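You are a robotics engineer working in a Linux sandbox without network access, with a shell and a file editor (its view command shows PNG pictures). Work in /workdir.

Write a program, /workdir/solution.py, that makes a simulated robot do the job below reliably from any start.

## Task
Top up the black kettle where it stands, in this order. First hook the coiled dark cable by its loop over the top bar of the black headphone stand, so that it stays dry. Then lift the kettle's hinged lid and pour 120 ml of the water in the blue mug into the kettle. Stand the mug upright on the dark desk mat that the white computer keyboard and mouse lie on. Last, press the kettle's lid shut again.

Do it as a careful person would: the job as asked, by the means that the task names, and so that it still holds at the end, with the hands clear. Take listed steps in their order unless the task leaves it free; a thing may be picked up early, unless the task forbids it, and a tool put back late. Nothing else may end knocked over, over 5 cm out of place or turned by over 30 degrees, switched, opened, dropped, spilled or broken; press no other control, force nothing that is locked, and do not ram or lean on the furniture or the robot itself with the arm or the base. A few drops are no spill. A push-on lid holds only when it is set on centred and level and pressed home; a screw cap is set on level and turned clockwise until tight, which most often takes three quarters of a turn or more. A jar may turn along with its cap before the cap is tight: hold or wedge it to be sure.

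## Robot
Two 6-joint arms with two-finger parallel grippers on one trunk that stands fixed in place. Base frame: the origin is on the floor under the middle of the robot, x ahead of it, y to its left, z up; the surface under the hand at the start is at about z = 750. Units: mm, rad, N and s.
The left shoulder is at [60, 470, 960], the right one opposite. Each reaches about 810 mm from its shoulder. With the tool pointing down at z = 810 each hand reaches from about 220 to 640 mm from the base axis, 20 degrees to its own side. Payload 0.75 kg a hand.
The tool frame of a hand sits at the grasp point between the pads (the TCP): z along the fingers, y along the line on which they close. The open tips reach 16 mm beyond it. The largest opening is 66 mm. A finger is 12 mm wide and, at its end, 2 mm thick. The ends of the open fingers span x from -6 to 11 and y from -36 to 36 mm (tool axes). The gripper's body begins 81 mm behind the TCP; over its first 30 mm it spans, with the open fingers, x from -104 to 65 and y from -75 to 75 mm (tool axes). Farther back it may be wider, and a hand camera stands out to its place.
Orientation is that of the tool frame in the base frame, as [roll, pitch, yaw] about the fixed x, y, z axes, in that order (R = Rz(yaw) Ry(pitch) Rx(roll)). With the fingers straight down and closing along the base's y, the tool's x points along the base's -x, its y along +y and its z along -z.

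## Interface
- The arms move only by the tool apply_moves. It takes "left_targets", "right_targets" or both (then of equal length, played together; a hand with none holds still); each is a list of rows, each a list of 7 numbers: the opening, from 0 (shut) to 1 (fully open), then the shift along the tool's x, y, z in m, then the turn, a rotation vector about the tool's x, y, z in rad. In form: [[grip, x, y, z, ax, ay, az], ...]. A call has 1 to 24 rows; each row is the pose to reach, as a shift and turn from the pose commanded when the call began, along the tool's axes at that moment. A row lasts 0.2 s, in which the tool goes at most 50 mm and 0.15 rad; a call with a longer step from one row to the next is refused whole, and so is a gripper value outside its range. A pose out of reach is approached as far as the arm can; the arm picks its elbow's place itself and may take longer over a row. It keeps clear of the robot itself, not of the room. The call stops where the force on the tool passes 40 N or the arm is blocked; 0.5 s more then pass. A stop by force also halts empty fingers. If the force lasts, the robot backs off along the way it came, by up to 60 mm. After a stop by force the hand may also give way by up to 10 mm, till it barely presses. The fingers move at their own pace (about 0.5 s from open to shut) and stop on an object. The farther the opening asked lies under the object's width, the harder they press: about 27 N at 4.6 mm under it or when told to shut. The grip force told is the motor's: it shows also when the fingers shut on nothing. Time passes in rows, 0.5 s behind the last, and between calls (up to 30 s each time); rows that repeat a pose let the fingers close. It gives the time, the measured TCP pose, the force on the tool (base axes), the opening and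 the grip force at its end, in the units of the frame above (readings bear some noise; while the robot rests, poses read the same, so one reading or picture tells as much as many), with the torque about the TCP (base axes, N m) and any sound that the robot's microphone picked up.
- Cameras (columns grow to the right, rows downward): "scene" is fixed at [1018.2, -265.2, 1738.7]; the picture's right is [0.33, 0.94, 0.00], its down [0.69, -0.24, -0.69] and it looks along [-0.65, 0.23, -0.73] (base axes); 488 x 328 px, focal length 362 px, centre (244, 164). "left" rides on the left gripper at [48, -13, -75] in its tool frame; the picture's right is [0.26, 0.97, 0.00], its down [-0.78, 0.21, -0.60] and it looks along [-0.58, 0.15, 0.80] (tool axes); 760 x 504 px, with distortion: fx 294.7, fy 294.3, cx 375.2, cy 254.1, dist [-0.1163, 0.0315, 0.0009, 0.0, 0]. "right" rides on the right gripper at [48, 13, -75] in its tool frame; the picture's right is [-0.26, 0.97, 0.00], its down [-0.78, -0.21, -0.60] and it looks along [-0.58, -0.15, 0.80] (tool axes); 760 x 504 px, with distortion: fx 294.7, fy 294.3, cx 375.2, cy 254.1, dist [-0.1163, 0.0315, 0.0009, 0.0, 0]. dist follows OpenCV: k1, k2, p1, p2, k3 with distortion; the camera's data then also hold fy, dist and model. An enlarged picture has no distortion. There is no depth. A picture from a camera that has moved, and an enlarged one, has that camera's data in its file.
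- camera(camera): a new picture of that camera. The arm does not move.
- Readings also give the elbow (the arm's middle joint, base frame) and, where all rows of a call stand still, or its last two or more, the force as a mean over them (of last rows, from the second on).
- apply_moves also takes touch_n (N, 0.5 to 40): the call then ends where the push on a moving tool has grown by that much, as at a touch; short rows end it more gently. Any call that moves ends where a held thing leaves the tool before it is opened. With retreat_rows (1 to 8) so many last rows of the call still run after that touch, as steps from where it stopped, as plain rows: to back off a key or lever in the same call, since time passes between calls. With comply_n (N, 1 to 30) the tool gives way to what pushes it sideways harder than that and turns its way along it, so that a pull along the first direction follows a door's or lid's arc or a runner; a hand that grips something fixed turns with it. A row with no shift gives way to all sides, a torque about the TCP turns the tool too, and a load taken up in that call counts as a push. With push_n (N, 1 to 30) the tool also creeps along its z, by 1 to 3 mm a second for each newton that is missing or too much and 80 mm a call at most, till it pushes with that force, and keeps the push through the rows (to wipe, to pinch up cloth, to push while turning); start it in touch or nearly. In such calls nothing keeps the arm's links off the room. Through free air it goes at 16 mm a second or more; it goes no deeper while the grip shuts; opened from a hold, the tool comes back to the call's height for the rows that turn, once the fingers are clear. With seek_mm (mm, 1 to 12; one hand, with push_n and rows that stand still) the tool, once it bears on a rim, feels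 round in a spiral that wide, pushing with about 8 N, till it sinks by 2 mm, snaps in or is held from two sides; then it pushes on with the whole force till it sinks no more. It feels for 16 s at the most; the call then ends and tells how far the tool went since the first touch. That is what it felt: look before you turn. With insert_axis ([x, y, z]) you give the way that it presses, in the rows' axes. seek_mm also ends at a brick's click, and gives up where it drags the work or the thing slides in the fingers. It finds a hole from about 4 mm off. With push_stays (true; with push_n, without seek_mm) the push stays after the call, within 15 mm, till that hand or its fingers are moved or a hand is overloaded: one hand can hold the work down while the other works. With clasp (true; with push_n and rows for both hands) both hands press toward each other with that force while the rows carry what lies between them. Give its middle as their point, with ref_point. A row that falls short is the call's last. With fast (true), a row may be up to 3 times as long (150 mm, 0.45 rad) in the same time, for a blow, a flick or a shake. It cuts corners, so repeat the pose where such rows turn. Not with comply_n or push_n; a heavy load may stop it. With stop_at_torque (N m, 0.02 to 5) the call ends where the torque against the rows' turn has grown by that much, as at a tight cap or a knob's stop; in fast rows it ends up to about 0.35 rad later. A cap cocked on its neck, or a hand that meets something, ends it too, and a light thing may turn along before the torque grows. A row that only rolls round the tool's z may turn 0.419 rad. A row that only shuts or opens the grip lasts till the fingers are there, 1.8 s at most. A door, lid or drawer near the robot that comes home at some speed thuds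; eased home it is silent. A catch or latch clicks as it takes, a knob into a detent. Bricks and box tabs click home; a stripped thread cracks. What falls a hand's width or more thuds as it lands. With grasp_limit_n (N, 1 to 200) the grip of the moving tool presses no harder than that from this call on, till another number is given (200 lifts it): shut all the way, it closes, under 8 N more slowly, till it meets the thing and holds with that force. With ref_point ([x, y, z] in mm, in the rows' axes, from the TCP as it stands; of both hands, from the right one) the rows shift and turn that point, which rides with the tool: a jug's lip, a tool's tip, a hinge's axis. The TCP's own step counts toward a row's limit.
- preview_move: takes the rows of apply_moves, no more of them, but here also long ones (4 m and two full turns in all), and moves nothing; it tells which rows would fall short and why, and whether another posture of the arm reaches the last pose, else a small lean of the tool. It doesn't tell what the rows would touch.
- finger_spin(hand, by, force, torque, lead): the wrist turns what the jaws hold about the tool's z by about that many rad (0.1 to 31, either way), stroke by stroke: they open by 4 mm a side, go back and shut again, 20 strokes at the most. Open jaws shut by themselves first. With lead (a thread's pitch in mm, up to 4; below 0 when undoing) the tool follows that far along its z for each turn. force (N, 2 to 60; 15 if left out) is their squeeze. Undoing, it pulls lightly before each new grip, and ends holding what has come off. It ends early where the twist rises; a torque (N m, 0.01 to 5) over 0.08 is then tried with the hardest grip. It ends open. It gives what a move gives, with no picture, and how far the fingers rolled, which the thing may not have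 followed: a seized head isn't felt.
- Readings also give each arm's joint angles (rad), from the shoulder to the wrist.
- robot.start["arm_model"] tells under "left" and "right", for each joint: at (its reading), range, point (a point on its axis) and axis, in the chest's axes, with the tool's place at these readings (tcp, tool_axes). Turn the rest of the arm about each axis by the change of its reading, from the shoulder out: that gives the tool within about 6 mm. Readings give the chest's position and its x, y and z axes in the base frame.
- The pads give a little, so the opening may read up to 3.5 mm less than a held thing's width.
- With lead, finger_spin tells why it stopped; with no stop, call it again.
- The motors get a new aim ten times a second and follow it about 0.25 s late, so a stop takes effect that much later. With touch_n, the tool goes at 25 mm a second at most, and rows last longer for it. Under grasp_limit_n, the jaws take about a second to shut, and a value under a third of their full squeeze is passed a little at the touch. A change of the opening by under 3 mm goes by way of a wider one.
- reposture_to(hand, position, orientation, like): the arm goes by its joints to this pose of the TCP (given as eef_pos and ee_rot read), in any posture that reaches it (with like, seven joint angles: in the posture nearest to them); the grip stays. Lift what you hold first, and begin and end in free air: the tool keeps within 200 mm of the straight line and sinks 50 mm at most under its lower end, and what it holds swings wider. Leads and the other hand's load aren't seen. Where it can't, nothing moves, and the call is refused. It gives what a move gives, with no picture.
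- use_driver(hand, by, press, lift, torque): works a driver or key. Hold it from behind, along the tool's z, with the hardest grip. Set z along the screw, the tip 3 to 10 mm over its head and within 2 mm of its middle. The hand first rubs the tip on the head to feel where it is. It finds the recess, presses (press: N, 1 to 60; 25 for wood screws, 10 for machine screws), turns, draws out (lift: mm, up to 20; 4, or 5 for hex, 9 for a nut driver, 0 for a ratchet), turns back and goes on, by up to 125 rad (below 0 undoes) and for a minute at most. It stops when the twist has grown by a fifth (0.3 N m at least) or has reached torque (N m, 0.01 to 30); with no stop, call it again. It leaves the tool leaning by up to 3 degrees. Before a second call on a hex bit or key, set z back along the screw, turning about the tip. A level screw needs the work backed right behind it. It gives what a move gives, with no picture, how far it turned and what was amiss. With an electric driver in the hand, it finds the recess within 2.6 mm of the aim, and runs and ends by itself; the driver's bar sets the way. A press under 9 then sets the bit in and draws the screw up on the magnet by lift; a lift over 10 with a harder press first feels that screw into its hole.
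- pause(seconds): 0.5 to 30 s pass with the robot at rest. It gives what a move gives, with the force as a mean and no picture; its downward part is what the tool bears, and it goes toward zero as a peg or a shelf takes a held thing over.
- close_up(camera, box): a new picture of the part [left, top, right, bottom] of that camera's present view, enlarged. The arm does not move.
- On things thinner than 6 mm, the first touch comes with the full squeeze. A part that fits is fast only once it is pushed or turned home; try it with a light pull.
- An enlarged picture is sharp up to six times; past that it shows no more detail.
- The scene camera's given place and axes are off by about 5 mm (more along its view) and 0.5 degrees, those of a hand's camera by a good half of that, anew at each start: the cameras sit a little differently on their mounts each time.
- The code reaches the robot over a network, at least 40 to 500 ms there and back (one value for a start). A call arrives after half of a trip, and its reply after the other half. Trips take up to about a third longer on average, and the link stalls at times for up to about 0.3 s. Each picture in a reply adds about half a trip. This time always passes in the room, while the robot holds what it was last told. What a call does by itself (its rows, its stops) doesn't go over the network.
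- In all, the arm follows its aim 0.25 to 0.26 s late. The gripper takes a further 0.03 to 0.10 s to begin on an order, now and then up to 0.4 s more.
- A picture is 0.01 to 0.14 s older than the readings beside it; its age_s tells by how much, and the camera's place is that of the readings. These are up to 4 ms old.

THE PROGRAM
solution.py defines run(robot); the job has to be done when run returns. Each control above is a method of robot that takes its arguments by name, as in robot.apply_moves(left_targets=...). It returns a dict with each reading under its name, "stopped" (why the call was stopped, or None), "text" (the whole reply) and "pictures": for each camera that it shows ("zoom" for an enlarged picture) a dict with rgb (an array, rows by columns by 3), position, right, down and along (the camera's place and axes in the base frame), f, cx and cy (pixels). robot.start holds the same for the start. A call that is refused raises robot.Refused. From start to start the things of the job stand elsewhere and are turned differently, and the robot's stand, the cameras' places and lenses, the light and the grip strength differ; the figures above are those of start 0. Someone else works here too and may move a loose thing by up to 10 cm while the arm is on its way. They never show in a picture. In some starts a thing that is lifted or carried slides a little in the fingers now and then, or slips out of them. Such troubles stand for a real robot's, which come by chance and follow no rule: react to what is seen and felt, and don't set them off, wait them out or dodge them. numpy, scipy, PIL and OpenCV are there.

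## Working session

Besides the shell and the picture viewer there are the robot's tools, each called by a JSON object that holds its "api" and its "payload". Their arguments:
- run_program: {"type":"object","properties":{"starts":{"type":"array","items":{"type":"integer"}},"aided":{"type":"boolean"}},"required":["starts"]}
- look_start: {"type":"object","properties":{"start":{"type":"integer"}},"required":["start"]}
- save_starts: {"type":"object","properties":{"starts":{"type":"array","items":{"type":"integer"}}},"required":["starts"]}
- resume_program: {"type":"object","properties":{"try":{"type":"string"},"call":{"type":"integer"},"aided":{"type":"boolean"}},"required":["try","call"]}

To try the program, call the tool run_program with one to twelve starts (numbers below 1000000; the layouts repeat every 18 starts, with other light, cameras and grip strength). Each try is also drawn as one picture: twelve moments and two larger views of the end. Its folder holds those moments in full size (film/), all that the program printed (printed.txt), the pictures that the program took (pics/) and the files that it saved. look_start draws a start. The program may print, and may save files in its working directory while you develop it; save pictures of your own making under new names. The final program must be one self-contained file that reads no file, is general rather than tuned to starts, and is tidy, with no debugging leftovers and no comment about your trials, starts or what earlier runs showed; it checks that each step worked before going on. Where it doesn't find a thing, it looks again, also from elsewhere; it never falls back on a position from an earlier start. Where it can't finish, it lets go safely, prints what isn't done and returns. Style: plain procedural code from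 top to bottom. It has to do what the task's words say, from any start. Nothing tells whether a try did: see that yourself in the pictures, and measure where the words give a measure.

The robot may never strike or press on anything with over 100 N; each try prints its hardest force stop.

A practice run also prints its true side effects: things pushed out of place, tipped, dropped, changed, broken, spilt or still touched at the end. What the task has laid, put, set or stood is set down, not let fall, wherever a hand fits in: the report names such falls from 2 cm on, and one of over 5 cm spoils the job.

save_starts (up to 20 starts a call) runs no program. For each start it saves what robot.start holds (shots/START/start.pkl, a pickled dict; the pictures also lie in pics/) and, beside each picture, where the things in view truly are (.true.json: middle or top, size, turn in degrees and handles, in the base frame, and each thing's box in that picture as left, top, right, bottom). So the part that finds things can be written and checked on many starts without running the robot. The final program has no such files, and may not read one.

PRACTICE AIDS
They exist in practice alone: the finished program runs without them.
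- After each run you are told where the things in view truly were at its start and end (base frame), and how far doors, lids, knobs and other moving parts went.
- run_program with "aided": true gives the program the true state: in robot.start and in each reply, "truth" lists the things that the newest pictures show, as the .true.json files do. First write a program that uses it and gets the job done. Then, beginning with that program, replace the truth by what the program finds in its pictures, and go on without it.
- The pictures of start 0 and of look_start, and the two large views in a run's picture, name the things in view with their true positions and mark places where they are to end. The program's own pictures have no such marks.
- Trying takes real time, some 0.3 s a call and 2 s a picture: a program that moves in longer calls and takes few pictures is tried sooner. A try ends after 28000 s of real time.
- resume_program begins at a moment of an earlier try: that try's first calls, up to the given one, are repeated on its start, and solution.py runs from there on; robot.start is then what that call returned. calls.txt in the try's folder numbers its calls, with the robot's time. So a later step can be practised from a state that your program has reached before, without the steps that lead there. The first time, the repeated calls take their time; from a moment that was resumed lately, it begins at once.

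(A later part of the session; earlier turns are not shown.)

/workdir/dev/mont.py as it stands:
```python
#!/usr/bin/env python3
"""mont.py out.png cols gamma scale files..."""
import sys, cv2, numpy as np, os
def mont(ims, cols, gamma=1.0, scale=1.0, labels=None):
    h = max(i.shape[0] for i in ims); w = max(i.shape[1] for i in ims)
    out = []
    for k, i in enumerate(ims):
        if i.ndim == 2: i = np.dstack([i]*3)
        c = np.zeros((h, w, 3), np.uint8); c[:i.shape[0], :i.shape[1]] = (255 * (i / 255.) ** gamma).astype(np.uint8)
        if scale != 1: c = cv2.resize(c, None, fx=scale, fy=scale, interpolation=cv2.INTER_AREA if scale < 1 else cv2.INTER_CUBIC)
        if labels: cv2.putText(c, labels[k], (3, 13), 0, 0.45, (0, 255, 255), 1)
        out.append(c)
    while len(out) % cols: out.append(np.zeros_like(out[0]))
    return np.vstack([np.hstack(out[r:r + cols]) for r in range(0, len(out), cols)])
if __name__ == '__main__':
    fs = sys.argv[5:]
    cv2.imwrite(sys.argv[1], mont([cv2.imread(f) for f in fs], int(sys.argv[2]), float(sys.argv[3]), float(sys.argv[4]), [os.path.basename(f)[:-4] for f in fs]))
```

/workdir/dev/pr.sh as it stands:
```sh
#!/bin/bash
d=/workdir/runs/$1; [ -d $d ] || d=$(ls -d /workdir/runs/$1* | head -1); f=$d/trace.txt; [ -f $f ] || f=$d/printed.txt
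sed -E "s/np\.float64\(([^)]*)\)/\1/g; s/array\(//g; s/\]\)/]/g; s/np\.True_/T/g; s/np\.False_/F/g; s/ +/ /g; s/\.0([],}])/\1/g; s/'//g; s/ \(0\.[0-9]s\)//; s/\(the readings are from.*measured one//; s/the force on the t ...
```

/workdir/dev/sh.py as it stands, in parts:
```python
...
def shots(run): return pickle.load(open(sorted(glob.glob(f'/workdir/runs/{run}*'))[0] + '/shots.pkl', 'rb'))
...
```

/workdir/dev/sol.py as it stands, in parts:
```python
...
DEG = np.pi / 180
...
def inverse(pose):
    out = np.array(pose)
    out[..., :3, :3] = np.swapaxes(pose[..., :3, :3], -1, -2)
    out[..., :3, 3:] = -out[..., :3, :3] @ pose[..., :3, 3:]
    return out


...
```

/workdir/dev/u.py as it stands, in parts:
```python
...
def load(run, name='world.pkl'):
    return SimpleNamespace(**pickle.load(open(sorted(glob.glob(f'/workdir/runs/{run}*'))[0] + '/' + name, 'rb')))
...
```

```bash
cd /workdir/dev; for s in 81 84; do echo "=== $s"; ./pr.sh 038_start$s | grep -v -E "fit_mug|refit|watch|travel|fit_kettle|settings" | sed -n '/CHECKPOINT take_mug/,/CHECKPOINT top_up/p'; done
```

```text
=== 81
CHECKPOINT take_mug call 97
 [97] pourings 400 left -> (-0.22 [208.  56.5 55. ])
 [104] seat_mug left -> (True 28.3 [6. 38. -7.] [0.4  0.08 -0.91] w 6.3 bend 83 F 17 {[369 169 989] 177 t28})
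 [105] pourings 400 left -> (-0.2 [208.  56.5 30. ])
 [109] seat_mug left -> (True 39.5 [7. 37. -8.] [0.39 0.04 -0.92] w 6.2 bend 89 F 3 {[394 139 996] 147 t39})
 [110] over_kettle left -> True (2.8s)
 [110] sweep_to_keep 180.1 120.1 0.7330382858376184 -> 64.0
 [111] glide 5 left -> ([-1.15 1.45 -0.36] F [-4 8.2 -3.9] w 6.1)
 [113] pourings 400 left -> (-0.23 [208.  57.6 55. ])
 [116] seat_mug left -> (True 37 [10. 35. -10.] [0.36 -0.07 -0.93] w 5.3 bend 89 F 14 {[396 134 992] 151 t37})
 [117] pourings 400 left -> (-0.37 [208.  62.2 80. ])
 [120] seat_mug left -> (True 41.6 [10. 35. -11.] [0.36 -0.08 -0.93] w 5.3 bend 86 F 18 {[396 140 1010] 147 t42})
 [121] over_kettle left -> True (2.4s)
 [121] sweep_to_keep 148.8 60.1 0.7330382858376184 -> 76.8
 [122] glide 5 left -> ([0.18 1.  1.79] F [-8.9 13.2 -8.4] w 4.9)
CHECKPOINT pour call 124
 [133] seat_mug left -> (True 0.9 [10. 36. -10.] [0.35 -0.07 -0.93] w 5.1 bend 64 F 14 {[559 297 859] 149 t1})
 [134] glide 8 left -> ([1.7  0.67 8.88] F [-19.9 4.3 -1.6] w 5.1)
 [136] seat_mug left -> (True 0.9 [10. 36. -10.] [0.35 -0.07 -0.93] w 5.1 bend 62 F 20 {[563 301 823] 141 t1})
 [137] glide 2.5 left -> ([1.99 0.97 7.23] F [3.5 -0.1 9.9] w 5.1)
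 [138] grip 44.0 left -> 43.8
 [139] glide 8 left -> ([1.61 -0.26 -1.82] F [-2.8 1.6 -10.1] w 43.8)
CHECKPOINT set_mug call 139
 [141] confirm mug -> (True 0.63 [579.9 286.9 144.3] 755.8 {[563 300 800] 142 t0})
 [142] water_level -> 24.0
 [144] gauge -> 66.5
poured 114 ml
CHECKPOINT top_up call 144
=== 84
CHECKPOINT take_mug call 99
 [99] pourings 400 left -> (-0.58 [104.  -103.3 80. ])
 [104] seat_mug left -> (True 28.5 [5. -34. -10.] [0.33 -0.02 -0.94] w 5.3 bend 50 F 3 {[253 -48 1069] -162 t29})
 [105] pourings 400 left -> (-0.91 [112.  -92.7 80. ])
 [108] seat_mug left -> (True 42.1 [5. -34. -10.] [0.33 -0.02 -0.94] w 5.3 bend 53 F 6 {[295 -110 1019] -154 t42})
 [109] over_kettle left -> True (5.8s)
 [109] sweep_to_keep 181.1 121.1 0.7330382858376184 -> 63.8
 [110] glide 5 left -> ([0.22 0.13 -1.29] F [-1.5 1.1 1.1] w 5.3)
 [112] pourings 400 left -> (-0.72 [112.  -92.8 80. ])
 [115] seat_mug left -> (True 42 [5. -34. -10.] [0.33 -0.02 -0.94] w 5.4 bend 52 F 12 {[293 -111 1021] -153 t42})
 [116] over_kettle left -> True
 [116] sweep_to_keep 122.3 61.1 0.7330382858376184 -> 76.1
 [117] glide 5 left -> ([-0.43 -0.83 1.67] F [3.7 -22.8 2.3] w 5.3)
CHECKPOINT pour call 119
 [125] seat_mug left -> (True 4 [5. -34. -10.] [0.27 -0.01 -0.96] w 4.7 bend 63 F 23 {[566 270 858] -158 t4})
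 [126] glide 8 left -> ([1.38 -0.94 2.63] F [-21.2 12.3 -2.5] w 4.7)
 [128] seat_mug left -> (True 0.3 [5. -34. -9.] [0.27 -0.  -0.96] w 4.7 bend 62 F 25 {[563 270 816] -158 t1})
 [129] glide 2.5 left -> ([-0.03 0.47 8.39] F [-2.6 -0.1 11.6] w 4.7)
 [130] grip 44.0 left -> 43.8
 [131] glide 8 left -> ([-0.73 0.68 1.53] F [-2.7 2.2 -9.7] w 43.8)
CHECKPOINT set_mug call 131
 [133] confirm mug -> (True 0.61 [576.7 275.3 -157.4 ] 757.7 {[561 272 800] -157 t0})
 [134] water_level -> 24.2
 [135] gauge -> 67.4
poured 114 ml
CHECKPOINT top_up call 135
```

```bash
cd /workdir/dev; for d in ../runs/0[23][0-9]_*; do f=$d/trace.txt; [ -f $f ] || f=$d/printed.txt; g=$(grep -E '\] gauge' $f | sed -E 's/.*-> (np.float64\()?([0-9]+\.[0-9]).*/\2/' | tr '\n' ' '); [ -n "$g" ] && echo "$(basename $d) $g | $(grep -E 'sweep_to_keep' $f | sed -E 's/.*-> ([0-9.]+).*/\1/' | tr '\n' ' ')"; done; for s in 86 88; do echo "=== $s"; ./pr.sh 038_start$s | grep -v -E "fit_mug|refit|watch|travel|fit_kettle|settings" | sed -n '/== top_up/,/CHECKPOINT top_up/p'; done
```

```text
020_start17 183.6 51.2  | 
021_start7 181.4 93.2  | 
022_start7 105.3  | 
023_start1 183.7  | 
023_start11 177.3  | 
023_start17 183.8  | 
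023_start3 180.7  | 
023_start5 188.8  | 
024_start0 181.8 63.5 63.3 67.5  | 63.2 76.0 
024_start10 186.3 65.1  | 62.4 74.8 
024_start12 178.5 59.4  | 63.8 76.8 
024_start13 188.1 66.9  | 62.1 74.5 
024_start14 185.7 64.9  | 62.5 74.7 
024_start6 187.2 65.9  | 62.2 74.6 
024_start8 183.4 60.0  | 62.9 75.2 
024_start9 185.0 64.3  | 62.6 75.0 
025_start19 185.5 55.8  | 63.5 75.8 
025_start20 177.8 72.9 47.8  | 64.9 77.5 77.8 
025_start21 179.1 51.5  | 64.6 77.3 
025_start22 190.6 71.0  | 62.6 74.4 
025_start25 186.8 124.6 126.6 129.5  | 63.2 75.2 75.3 
025_start33 179.1 59.4  | 64.6 77.4 
025_start34 185.0 86.3 70.4  | 63.6 76.1 77.0 
025_start35 183.5 188.2  | 
026_start16 186.6 79.8 53.2  | 62.8 75.1 77.2 
026_start18 184.7  | 
026_start23 179.1 51.6  | 64.2 76.6 
026_start28 176.9 61.0  | 64.6 77.1 
026_start29 183.6 50.7  | 63.4 75.4 
026_start37 182.2 57.4  | 63.6 75.8 
026_start43 185.6 61.4  | 63.0 75.0 
026_start53 182.9 85.9 75.0 64.7  | 63.5 75.8 76.9 77.8 
030_start38 186.6 76.2  | 62.8 75.0 
030_start39 180.0 60.9  | 64.0 76.4 
030_start40 186.7 53.8  | 62.8 74.7 
030_start42 182.9 65.9  | 63.5 75.6 
030_start44 177.7 63.4  | 64.5 77.1 
030_start45 184.7 77.2  | 63.2 75.1 
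030_start48 182.7 192.3  | 63.5 
030_start49 186.1 58.9  | 62.9 74.9 
031_start1 182.0 60.9  | 63.7 75.8 
031_start2 181.1 69.3 62.8  | 63.8 76.1 77.3 
031_start3 179.2  | 
031_start4 180.1 59.1  | 64.0 76.3 
031_start6 180.1  | 
031_start8 181.1 180.1 60.9  | 63.8 63.9 76.1 
033_start1 181.1  | 
033_start2 180.1  | 
033_start4 180.1  | 
033_start6 179.2  | 
034_start4 181.1  | 
034_start6 178.3  | 
034_start8 182.0  | 
034_start9 179.2  | 
035_start18 182.0  | 
035_start25 179.2  | 
035_start6 178.3  | 
035_start8 181.1  | 
035_start9 180.1  | 
036_start56 180.1  | 
036_start61 181.1  | 
037_start72 181.1 60.9 60.9 60.0  | 63.8 76.2 
037_start73 179.2 170.0 56.3  | 65.0 76.4 
037_start74 181.1 60.0  | 63.8 76.1 
037_start75 181.1 57.2  | 63.8 76.1 
037_start76 181.1 61.9  | 63.8 76.2 
037_start77 181.1 60.9  | 63.8 76.1 
037_start78 181.1 75.7 61.9  | 63.8 76.3 78.9 
037_start79 178.3 59.1  | 64.4 76.8 
037_start80 182.0 59.1  | 63.7 76.0 
038_start81 180.1 66.5  | 64.0 76.8 
038_start82 181.1 60.9  | 63.8 76.1 
038_start83 180.1 49.8  | 64.0 76.4 
038_start84 181.1 67.4  | 63.8 76.1 
038_start85 181.1 62.8  | 63.8 76.4 
038_start86 180.1 121.0 64.6  | 64.0 76.3 
038_start87 182.0 61.9  | 63.7 75.9 
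038_start88 179.2 61.9  | 64.2 76.7 
038_start89 180.1 60.9  | 64.0 76.6 
038_start90 181.1 58.2 57.2  | 63.8 76.1 
=== 86
== top_up
 [85] confirm mug -> (True 0.54 [324.5 332.6 29.8] 752.6 {[336 344 797] 31 t0})
 [86] water_level -> 54.7
 [87] gauge -> 180.1
 [87] pourings 150 left -> (-0.31 [136.  139.5 80. ]) (5.9s)
 [87] pourings 150 right -> (-1.3 [232.  -103.5 105. ]) (4.5s)
 [92] confirm mug -> (True 0.63 [325.4 331.3 30.5] 753.1 {[336 344 797] 31 t0})
 [93] glide 10 left -> ([-0.72 0.37 -0.85] F [3.7 -0.3 6.5] w 44.2)
 [94] confirm mug -> (True 0.62 [325.4  331.4 30.5] 752.7 {[336 344 797] 31 t0})
 [95] glide 10 left -> ([0.1  0.74 0.18] F [3.6 0.2 5.8] w 44.2)
 [96] grip 0 left -> 7.3
 [97] glide 4 left -> ([-1.06 0.65 -3.66] F [-2 -1 -15.8] w 7.2)
 [99] seat_mug left -> (True 5.2 [8. 35. -13.] [0.55 0.  -0.84] w 7.2 bend 115 F 16 {[335 343 812] 33 t2})
 [100] glide 8 left -> ([0.14 1.12 -1.01] F [-1.7 -0.8 -16.2] w 7.2)
 [102] seat_mug left -> (True 5.7 [6. 36. -9.] [0.45 0.  -0.89] w 7.2 bend 113 F 16 {[334 341 850] 33 t7})
CHECKPOINT take_mug call 102
 [102] pourings 400 left -> (-0.31 [136.  127.3 80. ])
 [110] seat_mug left -> (True 25.4 [6. 36. -10.] [0.44 0.02 -0.9 ] w 6.9 bend 62 F 15 {[443 112 1026] 16 t26})
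 [111] pourings 400 left -> (-0.31 [136.  127.5 80. ])
 [118] seat_mug left -> (True 41.3 [7. 35. -10.] [0.45 0.01 -0.89] w 6.9 bend 62 F 0 {[454 20 1019] 16 t42})
 [124] over_kettle left -> True (5.2s)
 [124] sweep_to_keep 180.1 120.1 0.7330382858376184 -> 64.0
 [125] glide 5 left -> ([2.19 -0.02 -7.84] F [13.7 -11.4 -3.7] w 6.9)
 [127] pourings 400 left -> (-0.31 [136.  127.5 80. ])
 [134] seat_mug left -> (True 42 [7. 35. -10.] [0.44 0.01 -0.9 ] w 7.1 bend 62 F 8 {[456 21 1028] 16 t42})
 [140] pourings 400 left -> (-0.41 [136.  122.0 80. ])
 [147] seat_mug left -> (True 42.8 [7. 36. -7.] [0.29 0.01 -0.96] w 5.9 bend 55 F 11 {[451 12 1027] 5 t43})
 [148] pourings 400 left -> (-0.73 [128.  125.9 80. ])
 [155] seat_mug left -> (True 41.3 [7. 36. -7.] [0.29 0.01 -0.96] w 5.5 bend 57 F 19 {[449 12 1020] 9 t42})
 [156] pourings 400 left -> (-0.81 [128.  119.9 80. ])
 [163] seat_mug left -> (True 42.4 [7. 36. -7.] [0.29 0.  -0.96] w 5.5 bend 52 F 14 {[448 9 1032] -3 t43})
 [164] pourings 400 left -> (-0.67 [128.  125.9 80. ])
 [171] seat_mug left -> (True 41.9 [7. 36. -7.] [0.29 0.  -0.96] w 5.5 bend 58 F 18 {[451 15 1022] 9 t42})
 [172] pourings 400 left -> (-0.8 [128.  120.1 80. ])
 [179] seat_mug left -> (True 42.3 [7. 36. -7.] [0.29 0.  -0.96] w 5.5 bend 52 F 10 {[449 9 1032] -3 t43})
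 [180] pourings 400 left -> (-0.68 [128.  126.0 80. ])
 [187] seat_mug left -> (True 41.6 [7. 36. -7.] [0.28 0.  -0.96] w 5.5 bend 57 F 19 {[451 14 1019] 9 t42})
 [188] over_kettle left -> False (9.6s)
CHECKPOINT pour call 188
 [192] seat_mug left -> (True 3.2 [6. 37. -7.] [0.25 0.04 -0.97] w 5.4 bend 72 F 20 {[412 213 859] 1 t3})
 [193] glide 8 left -> ([1.37 0.26 1.57] F [4.6 -2.7 1.7] w 5.4)
 [195] seat_mug left -> (True 0.6 [6. 37. -8.] [0.26 0.05 -0.97] w 5.4 bend 78 F 6 {[410 221 811] 20 t1})
 [196] glide 2.5 left -> ([3.61 -1.28 9.77] F [5.6 -0.7 14.8] w 5.5)
 [197] grip 44.0 left -> 43.5
 [198] glide 8 left -> ([1.2  -1.16 2.05] F [-0.6 -1 -8.9] w 43.5)
CHECKPOINT set_mug call 198
 [200] confirm mug -> (True 0.58 [396.0 209.3 23.7] 753.4 {[410 221 797] 24 t0})
 [201] water_level -> 38.7
 [203] gauge -> 121.0
 [203] pourings 150 left -> (-0.36 [136.  -120.4 80. ]) (6.3s)
 [203] pourings 150 right -> (-1.63 [232.  -103.5 105. ]) (4.6s)
 [207] confirm mug -> (True 0.61 [395.4 208.5  23.6] 754.4 {[410 221 797] 24 t0})
 [208] glide 10 left -> ([1.09 -0.7  0.91] F [3.8 0.1 4.5] w 43.5)
 [209] confirm mug -> (True 0.56 [395.1 208.8 23.2] 753.6 {[410 221 797] 24 t0})
 [210] glide 10 left -> ([-0.02 -1.6  1.14] F [3.9 -2.1 4.8] w 43.5)
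 [211] grip 0 left -> 5.8
 [212] glide 4 left -> ([-1.22 0.81 -8.16] F [-2.2 1.4 -11.4] w 5.7)
 [214] seat_mug left -> (True 2.1 [7. 35. -9.] [0.44 0.01 -0.9 ] w 5.7 bend 69 F 12 {[402 220 808] 32 t2})
 [215] glide 8 left -> ([-1.25 -0.37 -1.99] F [0.8 0.4 -12.7] w 5.7)
 [217] seat_mug left -> (True 0.7 [8. 35. -9.] [0.45 0.01 -0.89] w 5.7 bend 68 F 13 {[402 222 846] 32 t1})
CHECKPOINT take_mug call 217
 [217] pourings 400 left -> (-0.32 [136.  83.7 80. ])
 [225] seat_mug left -> (True 25.4 [8. 35. -8.] [0.45 -0.  -0.89] w 5.7 bend 56 F 15 {[431 115 1034] 49 t26})
 [226] pourings 400 left -> (-0.33 [136.  84.1 80. ])
 [233] seat_mug left -> (True 41.3 [8. 35. -9.] [0.45 -0.01 -0.89] w 5.7 bend 61 F 3 {[454 32 1013] 51 t41})
 [239] over_kettle left -> True (4.7s)
 [239] sweep_to_keep 121.0 60.1 0.7330382858376184 -> 76.3
 [240] glide 5 left -> ([-0.77 -1.13 -2.89] F [17.7 -14.9 0.2] w 5.7)
CHECKPOINT pour call 242
 [247] seat_mug left -> (True 8.5 [6. 36. -7.] [0.32 -0.01 -0.95] w 4.8 bend 62 F 24 {[586 261 853] 140 t8})
 [248] glide 8 left -> ([-0.19 -0.75 2.3 ] F [-25.1 7.5 -3.8] w 4.8)
 [250] seat_mug left -> (True 0.4 [6. 36. -7.] [0.31 -0.01 -0.95] w 4.8 bend 55 F 26 {[581 266 816] 141 t1})
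 [251] glide 2.5 left -> ([0.76 -0.37 8.81] F [0.7 1.7 10.4] w 4.8)
 [252] grip 44.0 left -> 43.9
 [253] glide 8 left -> ([-0.15 -0.98 -1.57] F [-2.3 1.4 -9.1] w 43.9)
CHECKPOINT set_mug call 253
 [255] confirm mug -> (True 0.59 [596.4 246.8 139.1] 757 {[581 266 800] 140 t0})
 [256] water_level -> 23.5
 [258] gauge -> 64.6
poured 116 ml
CHECKPOINT top_up call 258
=== 88
== top_up
 [93] confirm mug -> (True 0.53 [367.0 350.0 -25.6] 751.8 {[385 340 797] -28 t0})
 [94] water_level -> 54.5
 [95] gauge -> 179.2
 [95] pourings 150 left -> (-0.38 [136.  99.5 80. ]) (6.1s)
 [95] pourings 150 right -> (-2.1 [240.  -91.5 105. ]) (3.1s)
 [99] confirm mug -> (True 0.56 [365.3 348.6 -25.3] 752.3 {[385 340 797] -28 t0})
 [100] glide 10 left -> ([0.29 0.07 0.42] F [2.4 -0.5 6] w 44.4)
 [101] confirm mug -> (True 0.55 [366.3 347.7 -27.3] 752.6 {[385 340 797] -28 t0})
 [102] glide 10 left -> ([-0.8  -0.3  0.41] F [3 -0.7 5.4] w 44.4)
 [103] grip 0 left -> 7.2
 [104] glide 4 left -> ([-1.31 -0.46 -5.65] F [0.2 -0.2 -15.3] w 6.6)
 [106] seat_mug left -> (True 3.9 [7. 35. -9.] [0.43 0.04 -0.9 ] w 6.6 bend 89 F 15 {[378 342 807] -21 t4})
 [107] glide 8 left -> ([-0.17 0.12 -1.8 ] F [0.4 0.2 -14.3] w 6.5)
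 [109] seat_mug left -> (True 0.4 [7. 35. -9.] [0.43 0.04 -0.9 ] w 6.5 bend 89 F 14 {[381 343 846] -20 t1})
CHECKPOINT take_mug call 109
 [109] pourings 400 left -> (-0.32 [136.  98.4 80. ])
 [117] seat_mug left -> (True 24.5 [8. 34. -10.] [0.42 0.01 -0.91] w 6.7 bend 72 F 6 {[405 198 1015] 33 t25})
 [118] pourings 400 left -> (-0.35 [136.  96.1 80. ])
 [122] seat_mug left -> (True 41.1 [8. 34. -10.] [0.42 0.  -0.91] w 6.7 bend 70 F 5 {[425 64 1012] 41 t41})
 [128] search kettle -> ([366.3 67.4  -174.3] 0.47 {[334 65 848] -167 t0}) (1.9s)
 [132] search kettle -> ([367.1 70.8  -168.1] 0.63 {[334 65 848] -167 t0})
 [136] over_kettle left -> True (9.3s)
 [136] sweep_to_keep 179.2 119.2 0.7330382858376184 -> 64.2
 [137] glide 5 left -> ([2.31 -0.09 -5.73] F [16 -15.6 -1.1] w 6.7)
 [139] pourings 400 left -> (-0.33 [136.  96.6 80. ])
 [142] seat_mug left -> (True 41.7 [9. 34. -10.] [0.41 -0.02 -0.91] w 6.6 bend 69 F 10 {[427 66 1023] 41 t42})
 [148] pourings 400 left -> (-1.31 [136.  175.3 80. ])
 [151] seat_mug left -> (True 41.5 [9. 34. -10.] [0.41 -0.02 -0.91] w 5.9 bend 81 F 19 {[425 68 1005] 58 t42})
 [152] pourings 400 left -> (-1.16 [136.  97.3 80. ])
 [155] seat_mug left -> (True 42.6 [9. 34. -9.] [0.41 -0.02 -0.91] w 5.9 bend 71 F 22 {[425 62 1021] 40 t43})
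 [161] search kettle -> ([368.  72.3 -168.3 ] 0.55 {[334 65 848] -167 t0}) (1.8s)
 [165] over_kettle left -> True (6.0s)
 [165] sweep_to_keep 126.0 59.2 0.7330382858376184 -> 76.7
 [166] glide 5 left -> ([-0.82 0.24 -1.39] F [3.3 -2.4 2.2] w 5.9)
CHECKPOINT pour call 168
 [173] seat_mug left -> (True 10.7 [7. 35. -7.] [0.24 0.01 -0.97] w 4.4 bend 63 F 15 {[590 291 853] 140 t11})
 [174] glide 8 left -> ([-0.81 -1.92 0.1 ] F [-19 5 -1.9] w 4.4)
 [176] seat_mug left -> (True 0.2 [7. 35. -7.] [0.24 0.01 -0.97] w 4.4 bend 53 F 20 {[580 294 813] 140 t0})
 [177] glide 2.5 left -> ([0.55 -0.67 9.79] F [-17.4 4.1 8.5] w 4.3)
 [178] grip 44.0 left -> 44.6
 [179] glide 8 left -> ([0.16 -0.15 -1.86] F [-0.6 -0.8 -7.9] w 44.6)
CHECKPOINT set_mug call 179
 [181] confirm mug -> (True 0.64 [594.1 281.0 138.1] 756.9 {[580 293 800] 140 t0})
 [182] water_level -> 22.7
 [184] gauge -> 61.9
poured 117 ml
CHECKPOINT top_up call 184
```

```bash
cd /workdir/dev; cat u.py; cat ed.py; cat t77.py
```

```text
import pickle, sys, os, glob, time, json
from sol import *
from mont import mont
np.set_printoptions(suppress=True, linewidth=200, precision=3)
def load(run, name='world.pkl'):
    return SimpleNamespace(**pickle.load(open(sorted(glob.glob(f'/workdir/runs/{run}*'))[0] + '/' + name, 'rb')))
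def show(ims, cols=2, gamma=0.6, scale=1.0, name='m', labels=None):
    cv2.imwrite(f'/workdir/pics/{name}.png', mont([np.clip(i, 0, 255).astype(np.uint8)[..., ::-1] if i.ndim == 3 else np.clip(i, 0, 255).astype(np.uint8) for i in ims], cols, gamma, scale, labels))
def dots(view, pts, colour=(0, 255, 0), im=None, r=0):
    im = view.rgb.copy() if im is None else im
    px, seen = project(view, np.reshape(pts, (-1, 3)))
    for u, v in px[seen]:
        if r: cv2.circle(im, (int(round(u)), int(round(v))), r, colour, -1)
        else: im[int(round(v)), int(round(u))] = colour
    return im
def plane(view, origin, a, b, ra, rb, res=0.4, tick=20, gamma=0.55):
    """picture on the plane origin + s*a + t*b; s to the right, t up"""
    s = np.arange(ra[0], ra[1], res); t = np.arange(rb[1], rb[0], -res)
    P = origin + s[None, :, None] * a + t[:, None, None] * b
    px, seen = project(view, P)
    im = (255 * (sample(view.rgb, px) / 255.) ** gamma * seen[..., None]).astype(np.uint8)
    ov = im.copy()
    for v in range(int(np.ceil(ra[0] / tick)) * tick, int(ra[1]), tick):
        x = int(round((v - ra[0]) / res)); cv2.line(ov, (x, 0), (x, len(t)), (0, 255, 255), 1); cv2.putText(im, str(v), (x + 1, len(t) - 3), 0, 0.35, (255, 255, 0), 1)
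    for v in range(int(np.ceil(rb[0] / tick)) * tick, int(rb[1]), tick):
        y = int(round((rb[1] - v) / res)); cv2.line(ov, (0, y), (len(s), y), (0, 255, 255), 1); cv2.putText(im, str(v), (1, y - 2), 0, 0.35, (255, 255, 0), 1)
    return cv2.addWeighted(im, 0.8, ov, 0.2, 0)
def true_poses(tr):
    out = {}
    def at(p, yaw): return shift(p[0], p[1], DESK) @ turn(Z, yaw * DEG)
    if 'kettle' in tr:
        out['kettle'] = at(tr['kettle']['centre'], tr['kettle']['yaw']) @ shift(-31.5, 0, 0)
    if 'mug' in tr:
        out['mug'] = at(tr['mug']['centre'], tr['mug']['yaw'])
    if 'coiled cable' in tr:
        out['cable'] = at(tr['coiled cable']['centre'], tr['coiled cable']['yaw'])
    if 'headphone stand top' in tr:
        out['stand'] = at(tr['headphone stand top']['top'], tr['headphone stand top']['yaw'] - 90)
    return out
def draw(view, parts, blockers=(), gamma=0.6, colour=(0, 255, 0)):
    im = (255 * (view.rgb / 255.) ** gamma).astype(np.uint8)
    for shape, pose in parts:
        for u, v in visible_outline(view, shape, pose, blockers)[1]: cv2.circle(im, (int(round(u)), int(round(v))), 1, colour, -1)
    return im
def xyyaw(p): return np.array([p[0, 3], p[1, 3], np.arctan2(p[1, 0], p[0, 0]) / DEG])
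OFF = {'kettle': 0, 'mug': -19, 'stand': -10.5, 'cable': -22}
def truth_of(tr): return {k: p @ shift(OFF[k], 0, 0) for k, p in true_poses(tr).items()}
def at_shot(run, ckpt, call):
    """world as it was at one of the program's pictures"""
    w = load(run, ckpt + '.pkl')
    S = pickle.load(open(sorted(glob.glob(f'/workdir/runs/{run}*'))[0] + '/shots.pkl', 'rb'))
    L = pickle.load(open(sorted(glob.glob(f'/workdir/runs/{run}*'))[0] + '/log.pkl', 'rb'))
    v = next(v for v in S if v.call == call)
    w.things, w.lid = dict(v.things), v.lid
    for h, arm in w.arms.items():
        arm.load = v.loads[h] and SimpleNamespace(name=v.loads[h][0], pose=v.loads[h][1])
        if arm.load: arm.opening = 0
    for e in L[:call + 1]: note(w, e[2])
    return w, v
def run_dir(run): return (glob.glob(f'/workdir/runs/{run}') or sorted(glob.glob(f'/workdir/runs/{run}*')))[0]
def each_shot(run):
    """(w, view, next view's things, log) at each of a run's pictures"""
    d = run_dir(run)
    ck = [c for c in ('fail', 'shut_lid', 'open_lid', 'hang_cable', 'find_things') if os.path.exists(f'{d}/{c}.pkl')][0]
    w = SimpleNamespace(**pickle.load(open(f'{d}/{ck}.pkl', 'rb')))
    S = pickle.load(open(d + '/shots.pkl', 'rb')); L = pickle.load(open(d + '/log.pkl', 'rb'))
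    at = 0
    for k, v in enumerate(S):
        for e in L[at:v.call + 1]: note(w, e[2])
        at = v.call
        w.things, w.lid = dict(v.things), v.lid
        for h, arm in w.arms.items():
            arm.load = v.loads[h] and SimpleNamespace(name=v.loads[h][0], pose=v.loads[h][1])
        v.screen = np.vstack([in_the_way(arm, v.camera) for arm in w.arms.values()])
        yield w, v, S[min(k + 1, len(S) - 1)], L
def sub(f, a, b):
    s = open(f).read(); assert s.count(a) == 1, (f, a, s.count(a)); open(f, 'w').write(s.replace(a, b))
def func(f, name, new):
    import re
    s = open(f).read()
    m = re.search(rf'^def {name}\(.*?(?=^\S|\Z)', s[s.index(f'\ndef {name}(') + 1:].replace('def ', 'def ', 1), re.S | re.M)
    start = s.index(f'\ndef {name}(') + 1
    nxt = re.search(r'\n\n\n(?=\S)|\Z', s[start:])
    open(f, 'w').write(s[:start] + new.strip('\n') + (s[start + nxt.start():] or '\n'))
from u import *
import re
for run in sys.argv[1:]:
    d = run_dir(run); L = pickle.load(open(d + '/log.pkl', 'rb'))
    seats = {}
    for l in open(d + '/trace.txt'):
        m = re.search(r'\[(\d+)\] seat_mug (\w+) -> \((\w+), np.float64\(([\d.]+)\), array\(\[(.*?)\]\), array\(\[(.*?)\]\)', l)
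        if m: seats[int(m.group(1))] = (m.group(2), float(m.group(4)), np.array(m.group(5).split(','), float), np.array(m.group(6).split(','), float))
    print(run, end=': ')
    last = {}
    for i, (name, kw, r, pics) in enumerate(L):
        for h in ('left', 'right'):
            wd = r.get(h + '_width')
            if wd is None: continue
            if i > 70 and 1 < wd < 9 and abs(wd - last.get(h, 0)) > 0.25: print(f"[{i} {h[0]} t{r['time']:.0f} w{wd}{' F' + str(r[h + '_finger_force']) if last.get(h, 0) > 9 else ''}{' fast' if kw.get('fast') else ''}]", end=' ')
            if abs(wd - last.get(h, 0)) > 0.25: last[h] = wd
        if i in seats: print(f"({seats[i][1]:.0f}° z{seats[i][2][2]:.0f} l{np.degrees(np.arcsin(seats[i][3][0])):.0f})", end=' ')
    print('\n')
```

```bash
cd /workdir/dev; cat > t103.py <<'E'
from u import *
for d in sorted(glob.glob('/workdir/runs/03[78]_*')):
    S = pickle.load(open(d + '/shots.pkl', 'rb')); L = pickle.load(open(d + '/log.pkl', 'rb'))
    out, last = [], None
    for k, v in enumerate(S[:-1]):
        if v.camera == 'scene' or v.f > 400: continue
        ld = v.loads[v.camera]
        if not ld or ld[0] != 'mug':
            if last is not None and not any(l and l[0] == 'mug' for l in v.loads.values()): out.append('|'); last = None
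            continue
        t = [x for x in L[v.call][2].get('truth', []) if x['name'] == 'mug']
        tool = inverse(ld[1]); spin = np.arctan2(tool[1, 3], tool[0, 3]) / DEG
        m = v.tool @ ld[1]
        yaw = np.arctan2(m[1, 0], m[0, 0]) / DEG
        out.append(f"{spin:.0f}({(yaw - t[0]['yaw'] + 180) % 360 - 180:.0f})" if t else f"{spin:.0f}(?)"); last = spin
    print(os.path.basename(d), ' '.join(out))
E
python3 t103.py
```

```text
037_start72 -119(5) -120(4) -120(4) -120(5) | 81(5) 95(-13) 94(-12) 94(-10) 81(2) 83(-1) 83(0) | -142(-2) -138(-1) -138(-2) -142(1) | -123(-3) -121(-0) -121(1) -121(0) | -123(-1) -118(-2) -121(1) -121(1) -121(1) -121(1)
037_start73 -62(-5) -68(4) -65(-32) | -63(-5) -68(4) -68(3) -76(9) -67(2) -67(3) -70(5) |
037_start74 37(-5) 37(-2) 37(-2) 37(-3) 37(-3) 37(-3) 37(-3) |
037_start75 82(0) 78(1) 78(1) 78(2) 74(5) 74(6) 74(6) 78(3) |
037_start76 -61(0) -58(0) -61(3) -55(-2) -57(-1) -59(1) -48(-11) |
037_start77 40(-3) 41(-3) 41(-3) 41(-4) 44(-7) 44(-5) 42(-3) |
037_start78 -101(1) -98(1) -98(-2) -101(2) -98(-2) -100(1) -96(-4) -96(-3) | -40(-4) -42(-1) -42(-5) -39(-3) -45(-1) -46(2) |
037_start79 -63(-4) -57(-4) -57(-3) -63(2) -36(-20) -36(-18) -33(-27) -56(-3) |
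037_start80 -81(-5) -15(-68) -15(-63) -83(-1) -82(-1) -81(-3) -82(-3) |
038_start81 -100(-3) -100(0) -99(-2) -99(-2) -98(-8) -94(-8) -94(-9) -103(-1) |
038_start82 140(-3) 141(-2) 140(-2) 138(1) 138(1) 138(3) 145(-1) |
038_start83 -83(-8) -84(1) -83(1) -82(-0) -83(-0) -83(-1) -83(-1) |
038_start84 61(2) 65(-4) 65(-4) 63(-2) 63(-3) 63(-2) 62(-2) |
038_start85 104(-1) 100(2) 103(5) 104(3) 102(6) 105(0) 108(-3) |
038_start86 -41(-3) -34(-9) -41(0) -40(-1) -40(0) -58(16) -42(1) -60(18) -42(1) -60(18) -42(1) -60(19) -43(1) | -83(-9) -84(1) -84(1) -84(-1) -84(-0) -83(-1) |
038_start87 60(-3) 61(-2) 61(-6) 61(-4) 58(-1) 58(-5) 58(-2) |
038_start88 -83(-7) -82(-2) -82(-1) -84(1) -83(0) 19(-97) -83(0) -82(-0) -81(-0) |
038_start89 -41(-1) -44(2) -44(2) -41(-1) | -102(-3) -103(4) -100(3) -100(2) -99(2) -101(4) -98(1) |
038_start90 -137(3) -138(3) -138(3) -138(4) | 83(5) 80(5) 79(5) 87(-3) -9(78) -9(79) -13(96) 72(12) 75(9) | -98(6) -97(4) -97(4) -98(4) |
```

```bash
cd /workdir/dev; cat > t104.py <<'E'
from u import *
for d in sorted(glob.glob('/workdir/runs/02[4-9]_*') + glob.glob('/workdir/runs/03[0-6]_*')):
    if not os.path.exists(d + '/shots.pkl'): continue
    S = pickle.load(open(d + '/shots.pkl', 'rb')); L = pickle.load(open(d + '/log.pkl', 'rb'))
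    out, last = [], None
    for k, v in enumerate(S[:-1]):
        if v.camera == 'scene' or v.f > 400 or not hasattr(v, 'loads'): continue
        ld = v.loads[v.camera]
        if not ld or ld[0] != 'mug':
            if last is not None and not any(l and l[0] == 'mug' for l in v.loads.values()): out.append('|'); last = None
            continue
        t = [x for x in L[v.call][2].get('truth', []) if x['name'] == 'mug']
        tool = inverse(ld[1]); spin = np.arctan2(tool[1, 3], tool[0, 3]) / DEG
        m = v.tool @ ld[1]
        yaw = np.arctan2(m[1, 0], m[0, 0]) / DEG
        e = (yaw - t[0]['yaw'] + 180) % 360 - 180 if t else np.nan
        out.append(f"{spin + e:.0f}" + (f"(e{e:.0f})" if abs(e) > 12 else "")); last = spin
    if out: print(os.path.basename(d), ' '.join(out))
E
python3 t104.py
```

```text
024_start0 -58 -57 -57 -57 | 72 66 73(e15) 73 75 74 74 74 | 36 38(e25) 38(e25) 38(e29) | 35 37 37 37 |
024_start10 135 136 136 136 135 136 137 |
024_start12 69 63 60(e17) 57(e14) 61 62 62 62 |
024_start13 56(e14) 52 52 53 51 51 52 52 |
024_start14 -42 -41 -41 -41 -40 -44 -45(e-35) -39 -40(e-31) -36(e-27) -36 |
024_start6 -110 -106 -106 -110 -105 -99(e-24) -96(e-21) -105(e-30) -108(e-30) |
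024_start8 -86 -83 -81 -78(e-17) -81 -79 -81 -81 |
024_start9 -66 -64 -64 -65 -61 -63 -60 -61 -61 |
025_start19 -65 -64 -60 -57(e-18) -59 -60(e-18) -60 |
025_start20 36 37 38 41 41 40 44 | 35 38 40 41 42 41 |
025_start21 88 82 82 83 83 83 83 |
025_start22 48 54 49 54 43 48 48 |
025_start25 -65 -63 -63 -59 -52(e-43) -62(e-53) -60(e-53) | -137(e-57) -134(e-57) -138(e-61) -139(e-62) -137(e-35) -137(e-34) | -101 -104 -104 -107 -105 -104(e14) -107(e13) | -65 -64 -88(e-24)
025_start33 70 74 70 73 70 71 72 |
025_start34 -124 -121 -128 -126 -127 -133 -126 -130 | -134 -130 -133 -131(e-19) -133 -133 -134 |
025_start35 -36 -38 -39 -39 |
026_start16 -57(e-13) -47(e-36) -48(e-37) -47(e-35) -49(e-36) -49(e-39) -47(e-38) -50(e-34) | -47 -42 -42 -44 -44 -44 -43 |
026_start18 -115 -117 -118 -117 | 89 83 97(e14)
026_start23 34 38 38 37 40 38 41 |
026_start28 130 133 133 131 134 134 135 |
026_start29 -68 -63 -63 -64 -63 -64 -64 |
026_start37 -66 -63 -64 -65 -64 -64 -65 |
026_start43 -91 -83 -84 -83 -83 -83 -83 |
026_start53 -41 -39 -42 -40 | -104 -99 -99 -99 -95 -95 -97 | -94 -96 -97 -97 -93 -96 | -96 -97 -97 -97 -96 -97 -97 |
027_start18 83 83
028_start29 -64
029_start29 -63
030_start38 -82 -80 -80 -79 -81 -81 -81 | 43 41
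030_start39 68 78 72 72 71 73 74 | 67 64
030_start40 59 60 60 59 60 56 59 | 55 58
030_start42 32 35 35 35 35 37 38 37 | 38 43
030_start44 -82 -82 -83 -83 -82(e-12) -83(e-29) -84 -84 | 42 40
030_start45 79 80 79 78 80 80 79 78 | 117 120
030_start48 107 105(e37) 104(e42) 104(e18) 107 106 | 44 41
030_start49 -37(e-138) -38(e-138) -36(e-136) -31(e-145) -33(e-146) -37(e-149) -36(e-149) | -35(e-156) -36(e-156)
031_start1 -67 -63 -64 -62 -62 -61 -59 |
031_start2 14(e79) 25(e108) 24(e116) 25(e116) 26(e115) 24(e113) 25(e91) | 44(e83) 44(e83) 50(e89) 59(e98) 44(e82) 44(e94) |
031_start4 -96(e-133) -91(e-133) -88(e-130) -85(e-127) -90(e-145) -92(e-147) -91(e-147) |
031_start6 -107 | 87(e49) 88 82 |
031_start8 -85 -88 | -93 -84 -83 -79(e-16) -84 -83(e-15) | -68 -63 -63 -63 -65 -63 -63 |
034_start4 -77(e-14) -71(e-15) | -109 -107 | -154 -158 | -123 -120 | -167 -171 | -168 -172 -172 -172 | 86 80 84 82 | -155 -160 -160 -161 | 32 38 37 37 | -95 -97 -96 -97 | -102 -101 -106 -102 | -111 -116 -116 -116
034_start6 -59 -59 | -104 -104 | -131 | -177 -178 | 113 115 114 114 | 91 87 92 91 | 31 35 27 32 | -87 -92 -91 -91 | -113 -109 -111(e-13) -110(e-13) | -107 -112 -107 -114
034_start8 -58 -60 | -112 -102 | -87 -81 | -123 -123 | 48 48 | 114 118 117 116 | 153 158 158 158 | -146 -138 -148 -142 | -117 -118 -118 -118 | -91 -96 -96 -96 | -115 -113 -105 -105 | -120 -120 -120 -120
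034_start9 -54 -50 | -107 -105 | -88 | -257(e-135) -262(e-142) | -301(e-124) 51(e-124) | -281(e-101) 70(e-71) 72(e-68) 72(e-68) | 28(e-56) 23(e-55) 33(e-32) 26(e28) | -152 -151(e-14) -153 -150 | 85 82 86 84 | -100 -100 -100 -100 | -109 -105 -109 -105 | 128 128 134 131
035_start18 -48 -54 -54 -54 | -105(e-14) -108 -108 -108 | -151 -154 -152 -153 | -135(e-25) -146 -143(e32) -142 | -164 -171 -170 -170 | 130 128 131 129 | 97 90(e20) 90(e20) 90(e20) | -178 -171 -171 -171 | 35 41 41 41 | -126(e-14) -113 -112 -113 | -116 -108 -108 -108 | -133 -127 -129 -128 | 34 42 41 41 | -69 -73 -73 -73 | -129 -134 -125 -130 | 136 130 130 129
035_start25 -64 -66 -67 -66 | -106(e-17) -113 -113 -113 | -145 -141 -144 -144 | -109 -118 -118 -118 | -166 |
035_start6 -50 -54 -54 -54 | -105(e-15) -112(e-15) -113(e-15) -113(e-15) | -97 -88 -89 -89 | -104 -104 -103 -104 | 71 67 73 69 | 135 129 131 129 | 100(e12) 95 104 98 | -119 -127 |
035_start8 -49 -59 | -110(e-16) -108 -108 -108 | -98 -86 -86 -86 | -102 -106 -106 -106 | 74 67 75 68 | 159 162 161 162 | 96 86(e22) 86(e18) 86(e18) | -167 -161 -163 -162 | -105 -112 -112 -112 | -118 -110 -114 -113 | -115 -107 -108 -107 | -132 -128 -130 -129 | -161(e-34) -150 -158 -153 | -64 -70 -69 -69 | -126 -134 -134 -134 | -82 -87 -87 -87
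035_start9 -50 -55 -54 -55 | -79 -88 -87 -87 | -141(e14) -151 -149 -151 | -159 191(e14) 191(e15) 191(e17) | -170 -176 -173 -175 | 140 | 94 86 86 86 | -179 -171 -171 -171 | 35 | 158(e-12) 168 169 169 | -112 -108 -109 -108 | 102 108 106 107 | -141(e-15) -129 -133 -129(e26) | -52(e13) -61 -58 -58 | -139(e-14) -128 -131 -130 | 127 125 125 124
036_start56 -84 -80 -81 -81 -80 -81
036_start61 -65 -61 -61 -61 -61 -61
```

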